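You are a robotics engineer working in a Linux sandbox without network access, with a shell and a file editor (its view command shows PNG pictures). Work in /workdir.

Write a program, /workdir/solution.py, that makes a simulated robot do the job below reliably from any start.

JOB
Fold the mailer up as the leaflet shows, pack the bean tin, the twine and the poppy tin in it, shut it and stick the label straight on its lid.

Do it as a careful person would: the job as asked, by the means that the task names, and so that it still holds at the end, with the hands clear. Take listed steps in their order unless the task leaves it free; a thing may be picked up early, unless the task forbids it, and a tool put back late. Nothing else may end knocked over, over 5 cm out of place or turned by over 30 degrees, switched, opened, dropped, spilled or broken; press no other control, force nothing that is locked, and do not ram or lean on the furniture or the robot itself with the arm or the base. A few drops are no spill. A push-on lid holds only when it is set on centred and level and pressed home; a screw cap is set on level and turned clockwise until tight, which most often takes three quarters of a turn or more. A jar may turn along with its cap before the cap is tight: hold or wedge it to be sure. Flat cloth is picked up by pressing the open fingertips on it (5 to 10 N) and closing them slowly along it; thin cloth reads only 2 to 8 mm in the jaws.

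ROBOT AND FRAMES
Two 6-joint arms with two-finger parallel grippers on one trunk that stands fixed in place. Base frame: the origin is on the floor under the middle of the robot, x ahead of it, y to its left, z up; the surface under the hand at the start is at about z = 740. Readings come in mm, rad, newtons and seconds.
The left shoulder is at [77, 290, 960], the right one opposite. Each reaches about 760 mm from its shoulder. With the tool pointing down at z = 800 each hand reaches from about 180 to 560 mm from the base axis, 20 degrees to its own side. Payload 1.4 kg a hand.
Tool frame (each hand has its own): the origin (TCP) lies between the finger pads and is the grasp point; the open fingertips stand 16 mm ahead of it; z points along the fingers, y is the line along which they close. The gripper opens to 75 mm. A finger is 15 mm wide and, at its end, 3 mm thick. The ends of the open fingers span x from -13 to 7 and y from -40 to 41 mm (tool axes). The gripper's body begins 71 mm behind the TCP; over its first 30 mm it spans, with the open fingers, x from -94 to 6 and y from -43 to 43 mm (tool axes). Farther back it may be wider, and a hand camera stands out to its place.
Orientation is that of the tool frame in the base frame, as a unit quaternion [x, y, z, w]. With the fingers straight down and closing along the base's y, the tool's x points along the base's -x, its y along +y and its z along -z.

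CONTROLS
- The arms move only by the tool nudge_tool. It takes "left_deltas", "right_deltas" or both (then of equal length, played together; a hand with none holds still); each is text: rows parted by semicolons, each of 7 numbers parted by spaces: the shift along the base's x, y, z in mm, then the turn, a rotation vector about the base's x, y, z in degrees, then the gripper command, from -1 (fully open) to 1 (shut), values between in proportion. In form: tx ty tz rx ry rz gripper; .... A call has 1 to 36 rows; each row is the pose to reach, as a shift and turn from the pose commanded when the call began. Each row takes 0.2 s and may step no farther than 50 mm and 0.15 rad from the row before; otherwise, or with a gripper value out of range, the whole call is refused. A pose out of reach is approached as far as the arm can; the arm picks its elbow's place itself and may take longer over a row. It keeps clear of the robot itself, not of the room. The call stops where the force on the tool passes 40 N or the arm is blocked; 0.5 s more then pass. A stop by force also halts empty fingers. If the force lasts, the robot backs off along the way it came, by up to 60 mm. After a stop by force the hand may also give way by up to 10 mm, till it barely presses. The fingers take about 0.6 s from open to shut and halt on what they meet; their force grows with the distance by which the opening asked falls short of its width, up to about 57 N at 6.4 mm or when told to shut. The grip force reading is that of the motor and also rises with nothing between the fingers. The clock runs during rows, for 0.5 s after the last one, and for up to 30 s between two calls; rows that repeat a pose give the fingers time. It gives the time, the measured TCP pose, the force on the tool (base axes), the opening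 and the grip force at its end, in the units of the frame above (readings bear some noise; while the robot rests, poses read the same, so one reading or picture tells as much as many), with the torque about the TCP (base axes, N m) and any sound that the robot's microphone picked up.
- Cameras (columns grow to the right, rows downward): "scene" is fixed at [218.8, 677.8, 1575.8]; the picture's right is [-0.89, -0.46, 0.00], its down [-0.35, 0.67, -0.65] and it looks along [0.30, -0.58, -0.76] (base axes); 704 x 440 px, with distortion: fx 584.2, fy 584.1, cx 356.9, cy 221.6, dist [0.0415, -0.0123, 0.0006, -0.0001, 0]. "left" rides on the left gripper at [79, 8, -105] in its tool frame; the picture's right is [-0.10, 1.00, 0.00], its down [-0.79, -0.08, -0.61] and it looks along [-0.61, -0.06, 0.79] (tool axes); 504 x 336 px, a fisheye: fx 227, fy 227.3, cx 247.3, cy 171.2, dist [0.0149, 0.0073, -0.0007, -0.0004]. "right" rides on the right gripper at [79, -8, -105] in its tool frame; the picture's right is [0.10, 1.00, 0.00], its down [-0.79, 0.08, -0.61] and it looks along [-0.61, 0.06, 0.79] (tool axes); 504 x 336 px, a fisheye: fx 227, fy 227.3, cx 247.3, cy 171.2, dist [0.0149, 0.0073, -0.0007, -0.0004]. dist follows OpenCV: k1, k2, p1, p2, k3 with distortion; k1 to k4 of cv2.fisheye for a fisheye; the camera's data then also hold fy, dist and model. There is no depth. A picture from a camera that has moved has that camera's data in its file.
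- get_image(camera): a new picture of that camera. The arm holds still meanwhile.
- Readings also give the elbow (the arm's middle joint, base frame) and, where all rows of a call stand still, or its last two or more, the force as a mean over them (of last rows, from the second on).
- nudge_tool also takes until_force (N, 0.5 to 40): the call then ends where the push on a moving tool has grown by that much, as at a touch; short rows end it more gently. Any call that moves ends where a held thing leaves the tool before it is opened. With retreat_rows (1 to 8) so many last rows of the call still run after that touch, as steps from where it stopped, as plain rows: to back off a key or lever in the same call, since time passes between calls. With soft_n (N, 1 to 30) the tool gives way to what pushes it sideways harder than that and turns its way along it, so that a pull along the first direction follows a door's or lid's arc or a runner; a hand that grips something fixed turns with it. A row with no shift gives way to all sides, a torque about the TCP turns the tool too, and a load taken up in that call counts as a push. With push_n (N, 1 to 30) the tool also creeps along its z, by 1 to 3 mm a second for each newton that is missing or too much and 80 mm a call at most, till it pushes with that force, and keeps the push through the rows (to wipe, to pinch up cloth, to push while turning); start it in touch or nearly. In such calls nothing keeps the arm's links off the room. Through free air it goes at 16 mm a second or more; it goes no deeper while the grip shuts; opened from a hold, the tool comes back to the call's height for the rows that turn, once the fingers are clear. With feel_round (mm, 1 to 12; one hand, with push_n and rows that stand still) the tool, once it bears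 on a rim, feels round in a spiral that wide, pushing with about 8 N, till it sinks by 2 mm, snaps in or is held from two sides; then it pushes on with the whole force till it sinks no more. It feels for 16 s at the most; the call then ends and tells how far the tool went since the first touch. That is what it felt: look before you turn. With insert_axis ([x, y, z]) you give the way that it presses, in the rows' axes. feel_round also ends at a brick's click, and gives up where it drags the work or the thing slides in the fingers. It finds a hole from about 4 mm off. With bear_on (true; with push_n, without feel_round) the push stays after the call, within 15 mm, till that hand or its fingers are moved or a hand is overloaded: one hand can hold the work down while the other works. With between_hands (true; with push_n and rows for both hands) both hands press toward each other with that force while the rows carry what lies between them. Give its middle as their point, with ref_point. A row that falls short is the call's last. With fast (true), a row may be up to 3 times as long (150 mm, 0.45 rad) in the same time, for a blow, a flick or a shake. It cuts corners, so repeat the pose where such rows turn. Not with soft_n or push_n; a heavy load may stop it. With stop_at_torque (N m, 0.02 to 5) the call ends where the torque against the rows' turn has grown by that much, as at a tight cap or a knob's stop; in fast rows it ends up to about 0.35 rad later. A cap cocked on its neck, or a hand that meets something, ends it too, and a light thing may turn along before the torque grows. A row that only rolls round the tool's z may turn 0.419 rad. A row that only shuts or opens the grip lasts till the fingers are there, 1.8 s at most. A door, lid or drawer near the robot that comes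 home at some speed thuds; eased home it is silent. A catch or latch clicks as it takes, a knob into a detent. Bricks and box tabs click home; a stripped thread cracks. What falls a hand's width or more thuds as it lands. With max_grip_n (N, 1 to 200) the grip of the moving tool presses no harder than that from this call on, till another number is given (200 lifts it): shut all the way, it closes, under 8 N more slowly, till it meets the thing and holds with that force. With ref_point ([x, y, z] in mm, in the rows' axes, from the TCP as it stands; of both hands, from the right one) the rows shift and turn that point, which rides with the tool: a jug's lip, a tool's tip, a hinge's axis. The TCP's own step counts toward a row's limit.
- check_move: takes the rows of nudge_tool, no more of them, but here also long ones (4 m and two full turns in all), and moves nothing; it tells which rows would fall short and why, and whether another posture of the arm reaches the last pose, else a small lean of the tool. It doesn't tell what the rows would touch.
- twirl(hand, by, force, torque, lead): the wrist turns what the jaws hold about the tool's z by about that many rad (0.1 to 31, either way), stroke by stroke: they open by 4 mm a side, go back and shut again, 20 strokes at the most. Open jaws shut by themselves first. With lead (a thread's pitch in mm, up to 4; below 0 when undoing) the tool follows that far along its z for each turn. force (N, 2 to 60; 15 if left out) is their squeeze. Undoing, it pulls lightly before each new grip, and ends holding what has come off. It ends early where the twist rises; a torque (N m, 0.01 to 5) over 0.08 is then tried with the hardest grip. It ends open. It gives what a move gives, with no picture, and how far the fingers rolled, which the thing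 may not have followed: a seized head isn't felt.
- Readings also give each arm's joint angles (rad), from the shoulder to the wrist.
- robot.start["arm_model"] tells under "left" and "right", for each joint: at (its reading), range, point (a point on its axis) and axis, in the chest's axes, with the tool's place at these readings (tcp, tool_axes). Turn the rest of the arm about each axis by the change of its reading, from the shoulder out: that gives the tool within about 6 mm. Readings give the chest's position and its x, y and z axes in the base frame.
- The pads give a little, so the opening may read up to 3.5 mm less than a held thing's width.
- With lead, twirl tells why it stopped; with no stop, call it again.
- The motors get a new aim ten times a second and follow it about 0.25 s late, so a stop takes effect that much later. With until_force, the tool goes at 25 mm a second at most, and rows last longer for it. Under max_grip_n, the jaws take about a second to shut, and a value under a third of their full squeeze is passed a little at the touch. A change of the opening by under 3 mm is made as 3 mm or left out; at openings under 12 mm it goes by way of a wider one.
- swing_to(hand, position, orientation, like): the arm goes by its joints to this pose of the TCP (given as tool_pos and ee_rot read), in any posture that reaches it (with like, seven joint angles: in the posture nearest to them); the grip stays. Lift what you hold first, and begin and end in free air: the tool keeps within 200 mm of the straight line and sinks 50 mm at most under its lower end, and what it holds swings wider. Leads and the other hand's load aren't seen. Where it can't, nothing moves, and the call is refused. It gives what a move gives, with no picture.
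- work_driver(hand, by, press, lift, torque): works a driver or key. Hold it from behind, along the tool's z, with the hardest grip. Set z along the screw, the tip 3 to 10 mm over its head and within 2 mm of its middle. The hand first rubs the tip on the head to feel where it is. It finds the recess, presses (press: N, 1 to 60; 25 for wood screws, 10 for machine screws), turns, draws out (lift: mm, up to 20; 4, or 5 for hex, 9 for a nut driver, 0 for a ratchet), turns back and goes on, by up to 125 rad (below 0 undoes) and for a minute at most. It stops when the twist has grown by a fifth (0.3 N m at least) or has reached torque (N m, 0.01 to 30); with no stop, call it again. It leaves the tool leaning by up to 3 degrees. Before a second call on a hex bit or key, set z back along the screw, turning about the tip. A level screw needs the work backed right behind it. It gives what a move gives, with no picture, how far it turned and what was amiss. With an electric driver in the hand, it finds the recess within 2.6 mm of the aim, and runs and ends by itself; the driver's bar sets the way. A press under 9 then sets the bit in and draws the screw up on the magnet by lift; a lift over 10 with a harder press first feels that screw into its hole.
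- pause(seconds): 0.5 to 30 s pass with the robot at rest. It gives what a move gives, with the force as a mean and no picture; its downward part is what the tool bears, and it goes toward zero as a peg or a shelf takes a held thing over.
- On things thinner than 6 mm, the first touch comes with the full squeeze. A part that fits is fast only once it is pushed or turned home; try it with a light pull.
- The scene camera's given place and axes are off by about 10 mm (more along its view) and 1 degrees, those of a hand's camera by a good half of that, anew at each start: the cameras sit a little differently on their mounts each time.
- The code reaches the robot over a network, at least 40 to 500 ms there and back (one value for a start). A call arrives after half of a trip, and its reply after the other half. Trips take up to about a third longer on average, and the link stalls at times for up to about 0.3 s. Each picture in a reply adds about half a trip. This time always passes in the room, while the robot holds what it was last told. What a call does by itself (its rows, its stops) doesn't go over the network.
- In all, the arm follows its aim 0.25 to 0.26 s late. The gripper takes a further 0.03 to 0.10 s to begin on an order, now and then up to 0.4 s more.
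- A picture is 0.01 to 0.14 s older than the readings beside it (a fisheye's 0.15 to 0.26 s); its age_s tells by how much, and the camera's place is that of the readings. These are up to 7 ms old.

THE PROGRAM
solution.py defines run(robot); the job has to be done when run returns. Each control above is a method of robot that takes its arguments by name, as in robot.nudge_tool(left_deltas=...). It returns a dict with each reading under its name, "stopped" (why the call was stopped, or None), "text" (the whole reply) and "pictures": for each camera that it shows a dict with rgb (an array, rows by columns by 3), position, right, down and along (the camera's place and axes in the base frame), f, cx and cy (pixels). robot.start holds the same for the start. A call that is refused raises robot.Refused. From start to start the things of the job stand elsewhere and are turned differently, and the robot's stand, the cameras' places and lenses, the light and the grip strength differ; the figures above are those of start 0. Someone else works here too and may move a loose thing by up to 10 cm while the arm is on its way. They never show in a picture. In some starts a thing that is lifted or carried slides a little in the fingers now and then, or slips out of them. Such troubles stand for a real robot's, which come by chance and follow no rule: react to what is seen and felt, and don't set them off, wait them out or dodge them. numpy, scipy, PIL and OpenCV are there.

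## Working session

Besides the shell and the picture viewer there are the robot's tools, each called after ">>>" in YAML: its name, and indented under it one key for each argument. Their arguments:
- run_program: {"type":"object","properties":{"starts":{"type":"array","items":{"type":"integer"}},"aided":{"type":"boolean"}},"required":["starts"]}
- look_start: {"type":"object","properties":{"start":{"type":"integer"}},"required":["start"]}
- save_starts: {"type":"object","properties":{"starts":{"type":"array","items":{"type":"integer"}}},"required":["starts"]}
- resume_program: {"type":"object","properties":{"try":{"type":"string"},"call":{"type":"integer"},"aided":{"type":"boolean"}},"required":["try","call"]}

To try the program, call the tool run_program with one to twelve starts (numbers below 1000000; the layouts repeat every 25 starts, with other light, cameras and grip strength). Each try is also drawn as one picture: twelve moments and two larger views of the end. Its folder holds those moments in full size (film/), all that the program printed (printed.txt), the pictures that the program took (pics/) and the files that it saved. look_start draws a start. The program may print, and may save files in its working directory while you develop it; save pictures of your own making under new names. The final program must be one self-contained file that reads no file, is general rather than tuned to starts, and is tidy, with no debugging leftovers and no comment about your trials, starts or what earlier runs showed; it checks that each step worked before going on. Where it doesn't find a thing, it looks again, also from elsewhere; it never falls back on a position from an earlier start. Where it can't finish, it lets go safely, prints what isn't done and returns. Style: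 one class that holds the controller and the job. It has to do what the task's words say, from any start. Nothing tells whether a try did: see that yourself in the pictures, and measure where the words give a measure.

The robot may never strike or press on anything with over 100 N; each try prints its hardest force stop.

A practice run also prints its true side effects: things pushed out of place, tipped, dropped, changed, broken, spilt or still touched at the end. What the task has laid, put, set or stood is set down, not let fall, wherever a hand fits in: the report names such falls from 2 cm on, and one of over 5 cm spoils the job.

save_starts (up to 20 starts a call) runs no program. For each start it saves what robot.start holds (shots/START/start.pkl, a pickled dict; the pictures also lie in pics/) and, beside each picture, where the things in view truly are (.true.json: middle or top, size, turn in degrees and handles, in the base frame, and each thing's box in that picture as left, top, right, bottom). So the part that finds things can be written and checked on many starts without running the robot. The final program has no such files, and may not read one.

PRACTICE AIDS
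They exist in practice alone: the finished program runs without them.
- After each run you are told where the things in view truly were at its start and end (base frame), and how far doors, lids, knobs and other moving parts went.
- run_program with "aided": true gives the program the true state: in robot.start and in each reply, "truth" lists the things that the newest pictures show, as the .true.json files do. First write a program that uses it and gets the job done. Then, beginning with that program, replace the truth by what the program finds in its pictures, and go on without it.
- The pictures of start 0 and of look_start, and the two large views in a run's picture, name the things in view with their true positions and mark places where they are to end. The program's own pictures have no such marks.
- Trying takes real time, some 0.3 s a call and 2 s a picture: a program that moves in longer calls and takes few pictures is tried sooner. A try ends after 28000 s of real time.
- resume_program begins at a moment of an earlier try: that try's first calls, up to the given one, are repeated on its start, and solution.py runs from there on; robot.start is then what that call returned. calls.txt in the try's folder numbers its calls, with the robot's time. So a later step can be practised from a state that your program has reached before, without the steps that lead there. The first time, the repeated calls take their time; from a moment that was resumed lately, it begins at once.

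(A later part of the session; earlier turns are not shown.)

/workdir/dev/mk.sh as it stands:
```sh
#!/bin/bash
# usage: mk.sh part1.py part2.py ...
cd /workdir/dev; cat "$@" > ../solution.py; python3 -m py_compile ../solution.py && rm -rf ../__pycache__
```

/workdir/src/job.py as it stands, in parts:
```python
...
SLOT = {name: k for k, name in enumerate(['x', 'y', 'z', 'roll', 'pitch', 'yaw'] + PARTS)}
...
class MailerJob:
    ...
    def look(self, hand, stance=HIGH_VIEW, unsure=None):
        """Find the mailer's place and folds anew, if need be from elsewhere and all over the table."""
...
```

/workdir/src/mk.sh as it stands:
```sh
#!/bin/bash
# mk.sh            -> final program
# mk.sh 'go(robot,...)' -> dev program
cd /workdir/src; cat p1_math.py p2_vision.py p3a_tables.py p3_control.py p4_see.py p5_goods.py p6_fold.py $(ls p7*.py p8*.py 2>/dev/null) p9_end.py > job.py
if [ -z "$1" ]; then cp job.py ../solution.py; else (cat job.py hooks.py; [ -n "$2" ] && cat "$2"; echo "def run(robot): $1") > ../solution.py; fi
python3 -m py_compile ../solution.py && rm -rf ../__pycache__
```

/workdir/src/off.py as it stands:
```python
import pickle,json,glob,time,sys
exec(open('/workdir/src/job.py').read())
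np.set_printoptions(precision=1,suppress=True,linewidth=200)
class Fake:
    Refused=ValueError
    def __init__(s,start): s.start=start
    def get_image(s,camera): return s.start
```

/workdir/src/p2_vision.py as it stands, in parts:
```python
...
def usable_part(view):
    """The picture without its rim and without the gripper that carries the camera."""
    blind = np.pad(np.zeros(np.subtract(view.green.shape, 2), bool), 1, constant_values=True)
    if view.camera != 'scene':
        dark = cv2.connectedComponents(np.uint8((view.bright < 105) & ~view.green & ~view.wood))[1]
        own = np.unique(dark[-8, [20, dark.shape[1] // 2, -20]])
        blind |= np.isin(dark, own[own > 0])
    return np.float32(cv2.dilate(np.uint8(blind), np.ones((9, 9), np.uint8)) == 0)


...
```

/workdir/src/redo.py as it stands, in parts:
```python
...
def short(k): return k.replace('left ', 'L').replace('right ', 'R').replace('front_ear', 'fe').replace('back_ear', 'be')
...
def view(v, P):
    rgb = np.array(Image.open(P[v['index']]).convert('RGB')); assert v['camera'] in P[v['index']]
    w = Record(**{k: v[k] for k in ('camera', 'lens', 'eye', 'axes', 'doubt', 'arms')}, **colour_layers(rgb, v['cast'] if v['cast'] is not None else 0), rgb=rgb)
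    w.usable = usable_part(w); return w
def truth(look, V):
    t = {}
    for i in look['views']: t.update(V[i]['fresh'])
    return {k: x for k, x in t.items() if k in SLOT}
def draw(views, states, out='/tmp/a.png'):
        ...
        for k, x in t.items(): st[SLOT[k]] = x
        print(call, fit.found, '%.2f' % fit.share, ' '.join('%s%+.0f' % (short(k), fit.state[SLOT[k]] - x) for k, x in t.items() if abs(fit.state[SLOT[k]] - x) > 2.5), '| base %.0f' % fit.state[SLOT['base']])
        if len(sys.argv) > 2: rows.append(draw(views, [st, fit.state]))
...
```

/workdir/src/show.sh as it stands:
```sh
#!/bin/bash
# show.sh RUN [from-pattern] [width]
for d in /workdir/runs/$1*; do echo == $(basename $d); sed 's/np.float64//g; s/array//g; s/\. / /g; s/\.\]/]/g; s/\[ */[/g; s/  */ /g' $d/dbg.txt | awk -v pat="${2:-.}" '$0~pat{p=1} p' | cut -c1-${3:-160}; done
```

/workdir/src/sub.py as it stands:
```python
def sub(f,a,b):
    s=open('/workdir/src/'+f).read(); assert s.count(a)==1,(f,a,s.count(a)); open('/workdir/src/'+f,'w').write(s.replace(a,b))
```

```bash
cd /workdir; src/show.sh 078 . 170
```

```text
== 078_start5
283 hold_down l [86 -17 146] err [-0 -0 -2] op 0 back=20
284 hold_down l [32 21 4] err [0 1 1] op 0 x=404 tilt=0
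289 LOOK r 384 0.87 back=18 | off: | 
294 fold_front_wall r [-10 17 48] err [-5 -2 -4] op 42 front=126
295 fold_front_wall r [-83 15 120] err [3 -5 5] op 61 front=71
300 LOOK r 328 0.90 front=75 | off: front+4 | 
301 rise l [-6 54 150] err [2 3 2] op 0 x=410 tilt=20
MARK raise_front_wall call 301 real 47
304 hold_down l [-11 199 6] err [-5 1 3] op 52 Linner=6 Ltop=-5 x=406 tilt=0
309 LOOK r 340 0.78 back=21 | off: Ltop+7 | 
312 fold_back_wall r [-43 61 189] err [-3 -1 -0] op 0 lid=8 back=116
313 fold_back_wall r [16 62 34] err [11 0 24] op 0 F [1 4 25] Rbe=-22 back=147 lid=2 Lbe=-22
314 fold_back_wall r [14 62 30] err [9 0 20] op 0 F [3 4 23] Rbe=-36 back=151
315 fold_back_wall r [122 171 258] err [2 1 -2] op 0 Lbe=-18 back=87
319 LOOK r 286 0.75 back=86 lid=2 | off: | 
320 rise l [4 198 102] err [10 1 3] op 52 Linner=13 Ltop=-1
321 raise_back_wall l [-30 204 237] err [0 -1 2] op 52 Rbe=-18
MARK raise_back_wall call 321 real 110
324 hold_front_wall r [-58 51 54] err [4 -4 6] op 3 front=90 back=84 x=409 y=-27
329 LOOK l 304 0.90 front=96 | off: front+6 x-2 | 
330 carry r [-77 62 54] err [-1 -1 0] op 3 x=390 y=-33 yaw=0
335 LOOK l 305 0.89 | off: x-2 | 
340 fold_ear l [-37 65 27] err [5 2 1] op 0 Lfe=157
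341 fold_ear l [-20 193 177] err [10 -7 7] op 0 Lfe=91
345 LOOK l 241 0.88 Lfe=87 front=88 | off: Lfe-4 | 
350 fold_ear l [53 62 30] err [5 -0 3] op 0 Lbe=157 back=74
351 fold_ear l [-19 195 178] err [11 -5 8] op 0 Lbe=87
355 LOOK l 282 0.89 Lbe=93 back=75 | off: Lbe+6 y+1 | 
356 release_front_wall r [-62 56 54] err [-2 0 0] op 55 front=72
361 LOOK r 428 0.91 front=73 | off: x-2 | 
364 hold_front_wall l [-59 52 53] err [2 -3 5] op 3 front=89 x=392 y=-38
369 LOOK r 361 0.91 front=90 | off: y+2 | 
374 fold_ear r [-36 66 28] err [5 3 2] op 0 Rfe=156 yaw=-2
375 fold_ear r [-23 194 177] err [7 -6 7] op 0 Rfe=90
379 LOOK r 356 0.90 Rfe=88 front=88 | off: Lbe+7 | 
384 fold_ear r [53 63 29] err [2 1 -0] op 0 Rbe=155 back=66
385 fold_ear r [-22 197 175] err [8 -3 5] op 0 
389 LOOK r 341 0.88 Rbe=58 back=65 | off: | 
391 fold_ear r [93 202 48] err [-3 0 -5] op 0 Rbe=87
394 fold_ear r [58 64 28] err [2 2 -3] op 0 Rbe=158
395 fold_ear r [-23 197 175] err [7 -3 5] op 0 
396 look r [-31 205 236] err [-1 -0 1] op 0 Rbe=93
399 LOOK r 348 0.88 Rbe=62 back=65 | off: Rbe-31 x-1 | 
MARK fold_ears call 399 real 498
402 nudge r [45 63 217] err [8 1 3] op 0 front=92 tuck=-3 lid=6 back=92 x=390 tilt=2
403 nudge r [184 152 214] err [4 2 6] op 0 front=90 back=88 lid=1 y=-40 tilt=0
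407 LOOK r 278 0.89 back=86 lid=2 | off: x-2 | 
410 raise_strip r [-14 236 5] err [-2 -4 2] op 0 Rinner=24
411 raise_strip r [-13 52 125] err [-1 -1 -1] op 0 Rinner=41 Rtop=9 Router=90
412 raise_strip r [-9 235 84] err [3 5 -6] op 0 Rinner=24 Rtop=1 Router=44
415 roll_strip r [-15 89 30] err [-4 -4 1] op 23 Rinner=65 Router=89 Rtop=97 Rbe=90
417 seat_strip r [-20 91 26] err [-8 -4 -2] op 23 F [2 1 26] 
418 seat_strip r [-20 92 26] err [-8 -4 -2] op 22 F [2 4 26] Rinner=70 Rtop=94
419 seat_strip r [-20 92 26] err [-8 -3 -2] op 22 F [1 1 26] 
420 seat_strip r [-20 92 25] err [-8 -4 -3] op 22 F [1 0 25] Rinner=72 Rtop=92
421 seat_strip r [-14 91 27] err [-2 -5 -1] op 30 Rtop=90
422 seat_strip r [-15 91 27] err [-3 -5 -5] op 22 Rinner=77
423 seat_strip r [-19 93 22] err [-7 -3 -6] op 22 F [-2 -2 20] Rinner=79 Rtop=87
424 seat_strip r [-19 94 22] err [-7 -2 -6] op 17 F [-1 3 23] Rinner=94 Rtop=76
425 seat_strip r [-19 94 22] err [-7 -2 -6] op 17 F [0 2 23] 
426 seat_strip r [-19 94 19] err [-7 -1 -9] op 17 F [2 0 19] 
427 seat_strip r [-15 97 21] err [-3 1 -7] op 30 Rinner=108 Rtop=70
428 seat_strip r [-18 97 27] err [-6 1 -5] op 9 Rinner=110
 >> 429 ['heard: click, click']
429 seat_strip r [-22 98 18] err [-10 2 -10] op 10 F [1 -2 18] Rinner=100 Rtop=81
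430 seat_strip r [-17 97 19] err [-5 1 -9] op 30 
431 seat_strip r [-18 91 126] err [4 -5 6] op 30 
435 LOOK r 294 0.91 Router=88 | off: x-1 | 
437 rise l [-53 51 129] err [7 -4 6] op 55 tuck=0
441 LOOK l 449 0.95 front=90 | off: Lbe+7 x-2 y+2 | 
MARK roll_right_wall call 441 real 728
444 hold_front_wall r [-64 54 44] err [-3 -1 -4] op 3 x=385
449 LOOK l 285 0.86 front=89 | off: Rinner-6 | 
450 carry r [-53 127 44] err [-4 2 0] op 2 y=-110 yaw=0
455 LOOK l 216 0.86 | off: Rtop-6 x-2 | 
458 raise_strip l [-15 246 0] err [-3 6 -3] op 0 
459 raise_strip l [-11 52 127] err [1 -1 1] op 0 Linner=37 Ltop=9 Louter=90 Lbe=90 x=387 y=-112
460 raise_strip l [-13 236 83] err [-1 6 -7] op 0 Linner=19 Ltop=1 Louter=44
461 roll_strip l [-12 190 54] err [-1 1 -1] op 10 Lbe=87
463 roll_strip l [-11 89 33] err [1 -5 5] op 22 Linner=64 Louter=89 Ltop=98 Lbe=90
466 seat_strip l [-16 91 28] err [-4 -5 -0] op 21 F [1 1 24] Linner=68 Ltop=95
468 seat_strip l [-16 91 28] err [-4 -4 -0] op 21 F [-1 0 24] Linner=70
469 seat_strip l [-11 89 29] err [1 -7 1] op 30 Linner=67 Ltop=93
470 seat_strip l [-11 90 28] err [1 -6 -4] op 22 Linner=73
471 seat_strip l [-15 91 24] err [-3 -4 -4] op 22 F [-1 1 22] Ltop=91
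472 seat_strip l [-17 91 23] err [-5 -4 -5] op 20 F [1 2 23] Linner=80 Ltop=86
473 seat_strip l [-16 91 23] err [-4 -4 -5] op 20 F [0 1 24] 
474 seat_strip l [-16 91 23] err [-4 -4 -5] op 20 F [-1 1 22] 
475 seat_strip l [-11 90 28] err [1 -6 -0] op 30 Ltop=83
476 seat_strip l [-11 92 28] err [1 -4 -4] op 19 Linner=86
477 seat_strip l [-16 93 21] err [-4 -2 -7] op 19 F [1 -2 20] 
 >> 478 ['heard: click, click']
478 seat_strip l [-15 96 18] err [-3 1 -10] op 8 F [0 -1 20] Linner=98
484 LOOK l 176 0.77 Louter=97 | off: front-3 Louter+8 | 
485 carry r [-50 -22 44] err [1 2 -0] op 2 x=397 y=-34
491 LOOK r 405 0.91 front=91 | off: back-3 | 
MARK roll_left_wall call 491 real 952
496 LOOK r 540 0.92 | off: Rtop-12 y+3 | 
498 spot bean tin right (([569.3, -281.7]), 1, (0.5)) err (([0.6, -0.4]), 1)
506 put_in r [-17 64 145] err [2 -5 4] op 56 
511 LOOK r 464 0.91 | off: Rtop-9 y+2 | 
513 spot twine right (([491.3, -355.3]), -71, (0.4)) err (([1.2, 0.4]), 48)
519 put_in r [-13 25 134] err [-3 -0 -1] op 53 lid=-1 y=-32
 >> 520 ['the right forearm leant on something, up to 10 N']
520 put_in r [-19 24 4] err [-3 -1 -0] op 53 x=404
521 put_in r [-42 23 143] err [3 -2 2] op 64 y=-30
526 LOOK r 643 0.92 | off: Rtop-9 Rinner-8 Ltop-8 y+4 | 
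528 spot poppy tin right (([568.4, -353.5]), 1, (0.8)) err (([1.3, -0.1]), 1)
534 put_in r [-13 -44 135] err [-3 -4 -0] op 47 x=413 y=-11 yaw=10
535 put_in r [2 -44 20] err [-0 -4 17] op 47 lid=-6 x=419 y=-8 yaw=7
536 put_in r [-26 -42 139] err [2 -2 -1] op 57 lid=-2
MARK pack call 537 real 1073
541 LOOK l 380 0.91 | off: back-3 Linner-6 | 
549 LOOK r 243 0.83 front=92 | off: x-2 y+2 | 
550 carry l [-88 36 47] err [-2 1 -0] op 3 x=389 y=-36 yaw=0
555 LOOK r 275 0.85 | off: x-2 | 
559 fold_wing r [60 57 127] err [-1 2 -2] op 50 Rwing=140
560 fold_wing r [61 51 126] err [-1 1 -2] op 7 Rwing=172 lid=0
561 fold_wing r [52 180 152] err [4 -0 4] op 60 Rwing=93
563 look r [-30 206 239] err [-0 1 4] op 60 x=387
566 LOOK r 226 0.83 Rwing=70 lid=4 | off: Ltop-6 back-3 lid+5 y+2 | 
570 fold_wing r [67 55 130] err [1 0 -2] op 50 Rwing=148 lid=-2
571 fold_wing r [64 51 126] err [-4 1 -3] op 7 Rwing=172 lid=0
572 fold_wing r [55 180 150] err [2 -0 2] op 60 Rwing=98
577 LOOK r 261 0.82 Rwing=90 lid=8 | off: back-6 lid+9 x-3 y+3 | 
583 LOOK l 452 0.96 front=91 | off: Rwing-8 y+2 | 
587 LOOK r 440 0.96 | off: Rtop-8 y+1 | 
590 hold_front_wall r [-64 53 46] err [-3 -2 -2] op 3 x=384 yaw=-2
595 LOOK l 243 0.80 front=89 | off: back-3 x-3 | 
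599 fold_wing l [62 55 127] err [1 0 -1] op 50 Lwing=136 lid=-3
600 fold_wing l [63 51 127] err [-0 1 -1] op 7 Lwing=172 lid=1
601 fold_wing l [53 180 152] err [5 0 3] op 60 Lwing=94 lid=-1
606 LOOK l 196 0.78 Lwing=66 lid=6 | off: back-4 lid+7 x-2 | 
610 fold_wing l [70 56 131] err [3 1 0] op 50 Lwing=148
611 fold_wing l [67 50 128] err [-2 -0 -0] op 7 Lwing=172
612 fold_wing l [59 179 152] err [5 -1 3] op 60 Lwing=99
617 LOOK l 169 0.79 Lwing=49 lid=5 | off: back-3 lid+6 | 
621 fold_wing l [70 56 133] err [3 1 1] op 50 Lwing=147
622 fold_wing l [66 49 127] err [-2 -1 -1] op 7 Lwing=172
623 fold_wing l [57 179 151] err [3 -1 2] op 60 Lwing=101
628 LOOK l 209 0.81 Lwing=69 lid=7 | off: Rtop-8 back-4 lid+8 x-2 | 
END 632 real 1525
```

```bash
cd /workdir/src
python3 redo.py 078 389 566 617
```

```text
389 341 0.88  | base -0
566 226 0.83 Ltop-6 back-3 lid+5 | base 0
617 169 0.79 Rtop-5 Rwing-4 back-3 lid+6 | base 0
```

View /tmp/a.png

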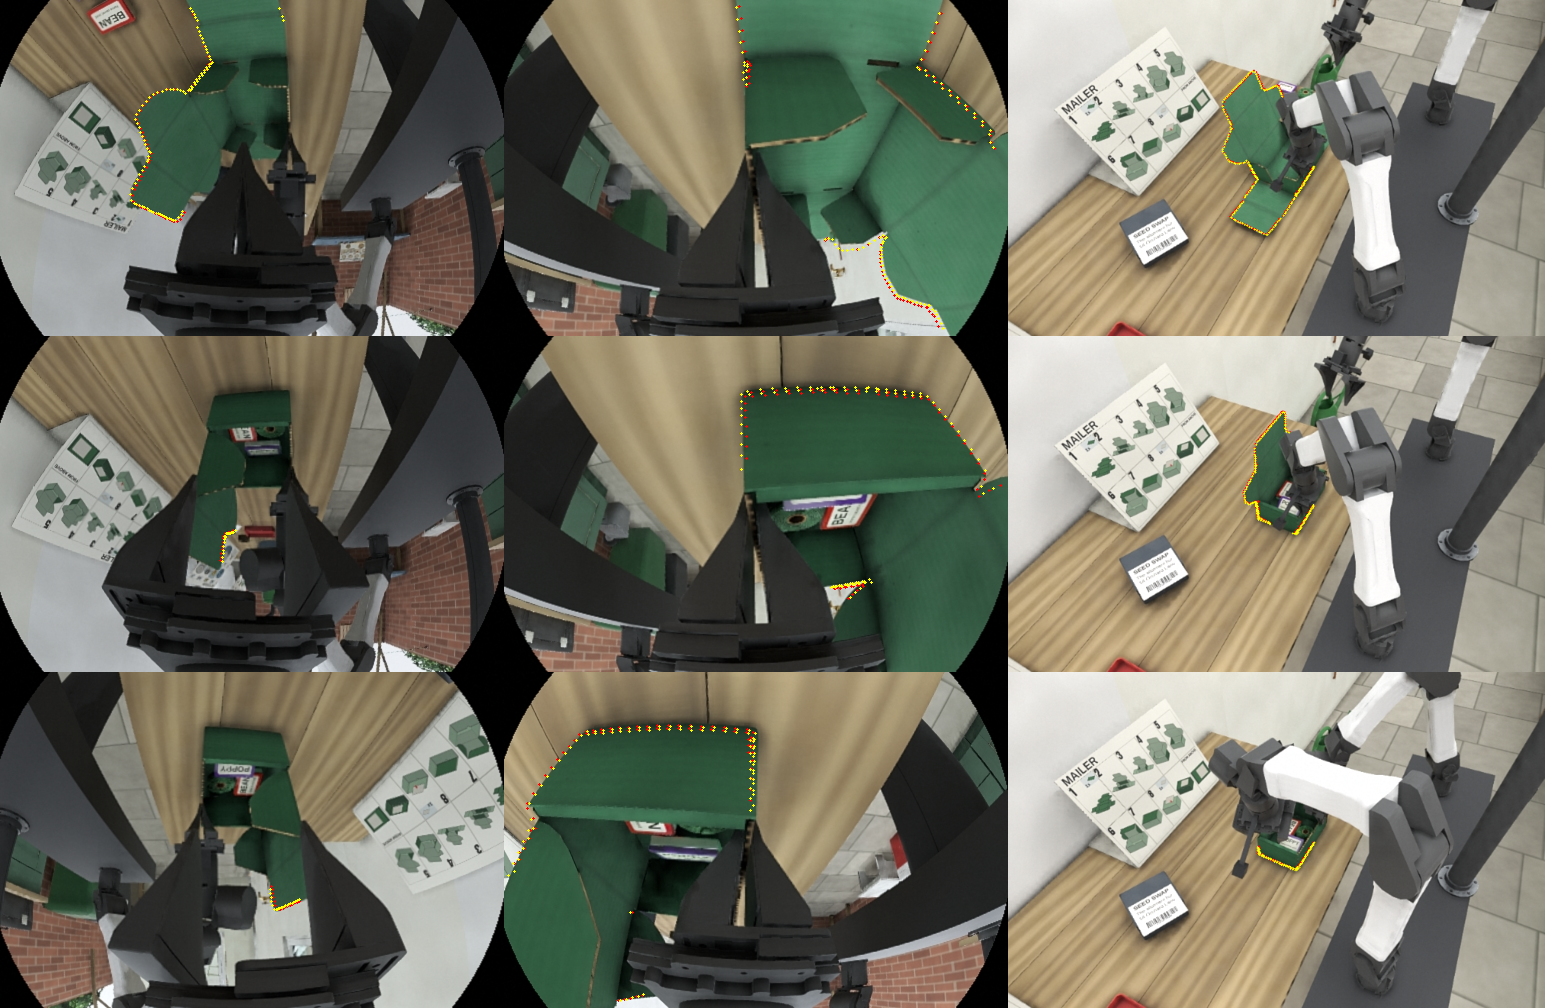

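```bash
cd /workdir/src; python3 - <<'E'
from sub import sub
sub('p2_vision.py', """        dark = cv2.connectedComponents(np.uint8((view.bright < 105) & ~view.green & ~view.wood))[1]
""", """        dark = np.uint8((view.bright < 105) & ~view.green & ~view.wood)
        dark = cv2.connectedComponents(cv2.morphologyEx(dark, cv2.MORPH_OPEN, np.ones((5, 5), np.uint8)))[1]
""")
sub('redo.py', """    for i in look['views']: t.update(V[i]['fresh'])
""", """    for i in range(max(0, look['views'][0] - 3), look['views'][0]): t.update({k: x for k, x in V[i]['fresh'].items() if 0})
    for i in look['views']: t.update(V[i]['fresh'])
""")
sub('redo.py', "'| base %.0f' % fit.state[SLOT['base']])", "'|', ' '.join('%s=%.0f' % (short(k), fit.state[SLOT[k]]) for k in look['unsure']))")
E
./mk.sh; time python3 redo.py 078; python3 redo.py 078 389 566 617 >/dev/null
```

```text
289 393 0.88  | back=18
300 391 0.91 Lfe+3 | front=72
309 423 0.80 Linner-4 Ltop+6 Lfe+4 | back=21
319 389 0.79 Lbe+3 Rinner+3 | back=87 lid=-1
329 463 0.85 lid-4 Rinner+3 | front=92
335 467 0.93 Router+3 Rtop-5 | 
345 418 0.92 Router+3 Rtop-4 Lfe-7 Rwing-5 lid-3 | Lfe=83 front=90
355 419 0.92 Router+5 Rtop-6 Rbe-3 Lfe-4 Rwing-4 Lbe+8 | Lbe=95 back=74
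361 499 0.92 Lbe+4 | front=73
369 502 0.89 Lbe+5 y+3 | front=92
379 479 0.88 Lbe+8 Rfe-8 | Rfe=83 front=91
389 466 0.86 Lfe-3 Rfe-3 | Rbe=104 back=65
399 451 0.84 Lbe+3 Rfe-4 Rbe-5 | Rbe=88 back=65
407 408 0.89 Lbe+3 Rfe-4 x-3 | back=86 lid=2
435 457 0.84 Lbe+6 Lwing+3 Rfe-5 Rinner-4 Rtop+4 | Router=88
441 645 0.88 Rtop-3 tuck+3 Rfe-6 Rinner-6 Lbe+7 | front=91
449 380 0.89 Rinner-6 Rtop-5 Lbe+4 | front=91
455 340 0.83 Rtop-7 Lbe+5 | 
484 395 0.82 Rtop-3 Rwing+4 lid+4 Lfe-7 | Louter=92
491 645 0.86 Ltop-5 lid+3 Rtop-7 Linner-3 back-3 | front=93
496 737 0.90 Rtop-12 Rinner-4 Ltop-4 | 
511 736 0.91 Rtop-11 Rinner-6 Ltop-8 Lwing+3 | 
526 733 0.88 Rtop-10 Rinner-8 lid+3 back-3 Ltop-9 Lwing+3 | 
541 579 0.89 Lwing+3 Ltop-6 Rtop-5 Rwing+3 lid+5 back-4 Linner-6 | 
549 460 0.87 Ltop-8 Lwing+3 lid+3 Rtop-3 | front=92
555 469 0.86 front+3 Ltop-9 Lwing+3 lid+3 Rtop-3 x-3 | 
566 466 0.87 Ltop-10 back-3 Lwing+3 lid+4 | Rwing=93 lid=3
577 473 0.85 front+3 Ltop-6 back-3 Lwing+3 lid+3 | Rwing=80 lid=2
583 744 0.93 Rwing-6 Rtop-6 Ltop-5 lid+3 | front=92
587 733 0.92 Rtop-9 Ltop-5 lid+4 | 
595 391 0.87 Rtop-3 Rwing-3 lid+3 | front=92
606 388 0.80 Rinner-3 Rtop-6 Rwing-4 lid+4 | Lwing=54 lid=3
617 396 0.82 Rinner-3 Rtop-8 Rwing-5 lid+5 | Lwing=69 lid=4
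628 393 0.82 Rinner-3 Rtop-8 Rwing-5 lid+5 | Lwing=65 lid=5
real	0m13.015s
user	0m15.351s
sys	0m0.214s
```

View /tmp/a.png

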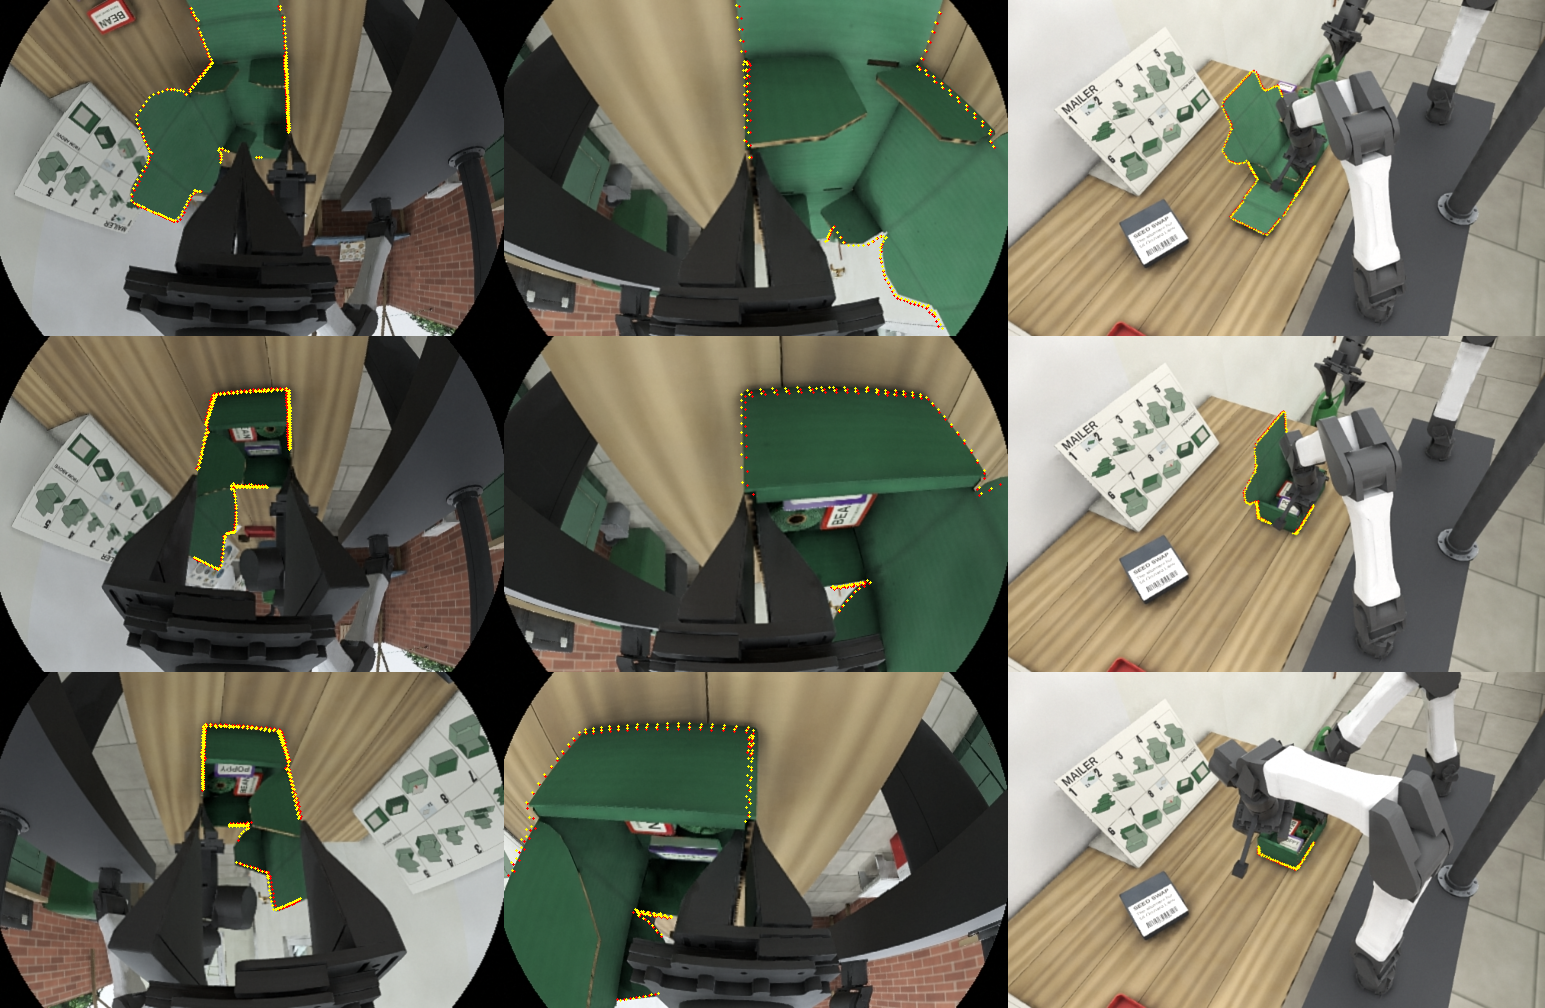

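```bash
cd /workdir/src; sed -n '/the goods and the label/,$p' p2_vision.py; cat p5_goods.py
```

```text
# ---------------------------------------------------------------- the goods and the label

TIN = np.array([(x, y, z) for x in (-35, 35) for y in (-24, 24) for z in (10, 16)], float)      # its coloured lid
REEL = np.array([(*level(angle)[:2] * 27, z) for angle in range(0, 360, 15) for z in (2, 17)])
GOODS = {'bean tin': TIN, 'twine': REEL, 'poppy tin': TIN}
LABEL_LENGTH, LABEL_WIDTH, FEEDER_HEIGHT = 91., 110., 75.
LABEL = np.array([(x * LABEL_LENGTH / 2, y * LABEL_WIDTH / 2, FEEDER_HEIGHT) for x in (-1, 1) for y in (-1, 1)])
FEEDER = np.array([(x, y, 0.) for x, y in oblong(-46, 96, -60, 60)])       # with the label, about its middle
COMPASS = np.array([level(angle)[:2] for angle in range(0, 360, 8)])


def colour_of(view, name):
    """The pixels that may have the colour of a thing, and those that surely have."""
    red, blue = view.over_red, view.over_blue
    if name == 'bean tin':
        strength = -(red + 0.6 * blue) / 0.13 * (blue > -0.12)
    elif name == 'poppy tin':
        strength = -blue / 0.1 * (red < -0.02)
    elif name == 'twine':
        strength = red / 0.18 * (blue > 0.12)
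    else:
        strength = 2. * ((np.abs(red) < 0.1) & (np.abs(blue) < 0.1) & (view.bright > 140) | (view.bright > 240))
    strength = strength * (view.bright > 18) * view.usable
    return strength > 1, strength > 1.9


def blobs(mask, sure):
    """The border pixels of each patch in a mask that has sure pixels; small gaps do not part a patch."""
    mask, square = np.uint8(mask), np.ones((3, 3), np.uint8)
    patches = cv2.connectedComponents(cv2.dilate(mask, square))[1]
    rows, columns = np.nonzero(mask - cv2.erode(mask, square))
    borders = [np.c_[columns, rows][patches[rows, columns] == k] for k in np.flatnonzero(np.bincount(patches[sure]) > 15)]
    return [border.astype(float) for border in borders if len(border) > 35]


def fit_shape(view, contour, shape):
    """Place and yaw of a convex shape on the table that fills a contour, and by how much it misses."""
    height = TABLE + shape[:, 2].max()
    outline = onto_level(view, sight_lines(view, contour), height)
    extents = (outline @ COMPASS.T).max(0)
    place, yaw = np.r_[(outline.min(0) + outline.max(0)) / 2, TABLE], 0
    for span in (90, 8, 1.5):
        trials = []
        for angle in yaw + np.linspace(-span, span, 19):
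            corners = onto_level(view, place + shape @ yawed(angle).T - view.eye, height)
            gaps = extents - (corners @ COMPASS.T).max(0)
            shift = 2 * gaps @ COMPASS / len(COMPASS)
            trials.append((np.std(gaps - COMPASS @ shift), angle, gaps.mean(), shift))
        miss, yaw, excess, shift = min(trials, key=lambda trial: trial[0])
        place[:2] += shift
    return Record(place=place, yaw=wrapped(yaw, 180), miss=np.hypot(miss, excess / 2))


    # ------------------------------------------------------------ finding the goods and the label

    def spot(self, view, name):
        """The best match for a thing in a picture, or None."""
        mask, sure = colour_of(view, name)
        if name == 'twine':
            card = np.zeros(mask.shape, np.uint8)
            lines = sight_lines(view, np.c_[columns, rows])
            card[rows, columns] = np.isfinite(depths(panel_frames(self.state), view.eye, lines)).any(0)
            mask &= cv2.dilate(card, np.ones((9, 9), np.uint8)) == 0
        fits = []
        for contour in blobs(mask, sure & mask):
            fit = fit_shape(view, contour, GOODS.get(name, LABEL))
            x, y, _ = fit.place
            sides = (150, 580) if name == 'label' else (self.table.right - 60, 330)
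            if self.table.near - 30 < x < self.table.far + 70 and sides[0] < y < sides[1] and (x < self.table.far or y < -200):
                fits.append(fit)
        return min(fits, key=lambda fit: fit.miss, default=None)

    def search(self, name):
        """Look for a thing with the scene camera, then from above its side of the table; False if it is not found."""
        hand = 'left' if name == 'label' else 'right'
        best = None
        for x, y, roll in ((0, 0, 0), (330, 270, 50), (450, 330, 0), (330, 340, -70)):
            if x:
                self.travel(hand, [x, y * SIDE[hand], 960], yawed(roll * SIDE[hand]) @ leaning((3, 0, 0)), FULL_GAP)
            seen = self.spot(self.see(hand if x else 'scene'), name)
            best = min(filter(None, (best, seen)), key=lambda fit: fit.miss, default=None)
            if best and best.miss < 3.5:
                break
        if best and best.miss < 14:
            self.things[name] = best
        return bool(best) and best.miss < 14

    def find(self, name):
        if not self.search(name):
            raise RuntimeError(f'the {name} is not found')

    def footprint(self, name, margin=0):
        thing, shape = self.things[name], GOODS.get(name, FEEDER)
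        corners = cv2.convexHull(np.float32(shape[:, :2]))[:, 0]
        corners = corners * (1 + margin / np.abs(corners).max(0))
        return corners @ yawed(thing.yaw)[:2, :2].T + thing.place[:2]

    def distance_map(self, without, outlines=()):
        """For each place on the table, the distance to the mailer, the other goods and these outlines."""
        taken = drawn([*panel_outlines(self.state), *outlines,
                       *(self.footprint(name) for name in self.things if name != without)])
        return cv2.distanceTransform(1 - taken, cv2.DIST_L2, 5) * MAP_CELL

    # ------------------------------------------------------------ handling the goods

    def grasp(self, name, pitches):
        """Tool axes for taking a thing across its width, or None if it is out of reach or hemmed in."""
        thing = self.things[name]
        others = [np.float32(self.footprint(other)) for other in self.things if other != name]
        others += [np.float32(outline[:, :2]) for outline in panel_outlines(self.state) if outline[:, 2].max() > TABLE + 25]
        for pitch in pitches:
            choices = []
            for yaw in range(-105, 106, 15) if name == 'twine' else (thing.yaw - 180, thing.yaw, thing.yaw + 180):
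                turn = yawed(yaw) @ leaning((pitch, 0, 0))
                tip = thing.place + 4 * UP
                margin = min(reach_margin('right', tip - turn[:, 2] * back, turn) for back in (0, 110))
                room = min((-cv2.pointPolygonTest(other, (tip + turn[:, 1] * k)[:2].tolist(), True)
                            for other in others for k in (-37, 37)), default=99)
                corners = tip + (HAND_CORNERS - TIP) @ turn.T
                if margin > 0.04 and room > 5 and corners[:, 0].min() > TRUNK_FRONT + 10:
                    choices.append((min(margin, 0.4) + min(room, 30) / 100, yaw, turn))
            if choices:
                return max(choices)[2]
        return None

    def drag_pose(self, name):
        """Tool axes with which the shut fingertips reach the top of a thing."""
        return reaching('right', [self.things[name].place + 8 * UP], 90)[1]

    def hover(self, name, pitches):
        """Stand over a thing till the hand's camera confirms its place; gives the grasp, if there is one."""
        for _ in range(5):
            before, grasp = self.things[name], self.grasp(name, pitches)
            turn = self.drag_pose(name) if grasp is None else grasp
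            self.travel('right', before.place + 25 * UP - 100 * turn[:, 2], turn, FULL_GAP)
            seen = self.spot(self.see('right'), name)
            if seen is None or seen.miss > 8:
                self.rise('right', 220)
                self.find(name)
                continue
            self.things[name] = seen
            if np.linalg.norm(seen.place - before.place) < 12 and (name == 'twine' or abs(wrapped(seen.yaw - before.yaw, 180)) < 12):
                return self.grasp(name, pitches)
        raise RuntimeError(f'the {name} does not show clearly')

    def free_place(self, name, outlines, cost):
        """The best place within easy reach where a thing is clear of all else."""
        points = map_points()
        x, y = points[..., 0], points[..., 1]
        reach = np.linalg.norm(points[..., :2] - shoulder('right')[:2], axis=-1)
        allowed = ((reach > 250) & (reach < 528) & (y < -60) & (y > self.table.right + 40)
                   & (x > max(self.table.near + 45, 290)) & (x < self.table.far - 50))
        crowding = np.maximum(0, 48 - self.distance_map(name, outlines))
        return points.reshape(-1, 3)[np.where(allowed, cost(points) + 30 * crowding, np.inf).argmin()]

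    def draw_nearer(self, name):
        """Slide a thing to a free place nearer by with the fingertips on its top."""
        start, turn = self.things[name].place, self.drag_pose(name)
        free = self.distance_map(name)

        def cost(points):
            passing = [sample(free, ((start + (points - start) * part)[..., :2] - MAP_CORNER)[..., ::-1] / MAP_CELL)
                       for part in (0.3, 0.5, 0.75)]
            return (np.linalg.norm(points - [430, -320, TABLE], axis=-1) + 0.5 * np.linalg.norm(points - start, axis=-1)
                    + 6 * np.maximum(0, 40 - np.min(passing, axis=0)))

        goal, top = self.free_place(name, [], cost), GOODS[name][:, 2].max() * UP
        touch = level(heading(start - shoulder('right'))) * (-14 if name == 'twine' else 0) + top
        self.travel('right', start + touch + 25 * UP - 45 * turn[:, 2], turn, 0)
        self.glide('right', dict(tip=start + touch + 12 * UP), dict(tip=start + touch, pace=4))
        self.slide('right', goal + touch, turn, 9)
        self.rise('right', 90)
        self.things[name].place = goal

    def holding(self):
        return 40 < self.opening('right') < 60

    def pick(self, name, pitches):
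        """Take a thing by its sides and lift it; gives the tool's axes in the grasp."""
        for _ in range(7):
            turn = self.hover(name, pitches)
            if turn is None:
                self.draw_nearer(name)
                continue
            tip = self.things[name].place + 4 * UP
            self.glide('right', dict(tip=tip + 45 * UP, turn=turn, pace=20), dict(tip=tip + 22 * UP, pace=6), {})
            drift = (self.pose('right')[0] - self.arms['right'].goal[0]) * [0.6, 0.6, 0]
            self.glide('right', dict(tip=tip - drift, pace=4), dict(gap=0, rows=6), max_grip_n=22)
            if self.holding():
                self.glide('right', dict(tip=tip + 38 * UP))
            if self.holding():
                return turn
            self.glide('right', dict(gap=FULL_GAP, rows=4), dict(tip=tip + 60 * UP), max_grip_n=200)
        raise RuntimeError(f'the {name} cannot be picked up')

    def clear_away(self, outlines):
        """Set the goods that lie within these outlines, or awkwardly, down beside them."""
        zone = drawn(outlines)
        for attempt in range(8):
            in_the_way = [name for name in GOODS if (drawn([self.footprint(name, 4)]) & zone).any()
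                          or attempt < 3 and self.grasp(name, [12]) is None]
            if not in_the_way:
                return
            name = min(in_the_way, key=lambda one: np.linalg.norm(self.things[one].place - shoulder('right')))
            turn = self.pick(name, (16, 23, 30))
            goal = self.free_place(name, outlines, lambda points: np.linalg.norm(points - [560, -380, TABLE], axis=-1))
            turn = yawed(-heading(turn[:, 2])) @ turn
            self.glide('right', dict(tip=goal + 42 * UP, turn=turn, pace=20))
            if self.holding():
                self.glide('right', dict(tip=goal + 12 * UP, pace=6), dict(tip=goal + 2 * UP, pace=3), dict(load=-2 * UP, rows=2))
                self.things[name] = Record(place=goal, yaw=0)
            lost = not self.holding()
            self.glide('right', dict(gap=68, rows=4), dict(load=NO_PUSH), dict(tip=goal + 60 * UP, pace=15), max_grip_n=200)
            if lost:
                self.rise('right', 220)
                self.find(name)
        raise RuntimeError('the goods cannot be cleared away')
```

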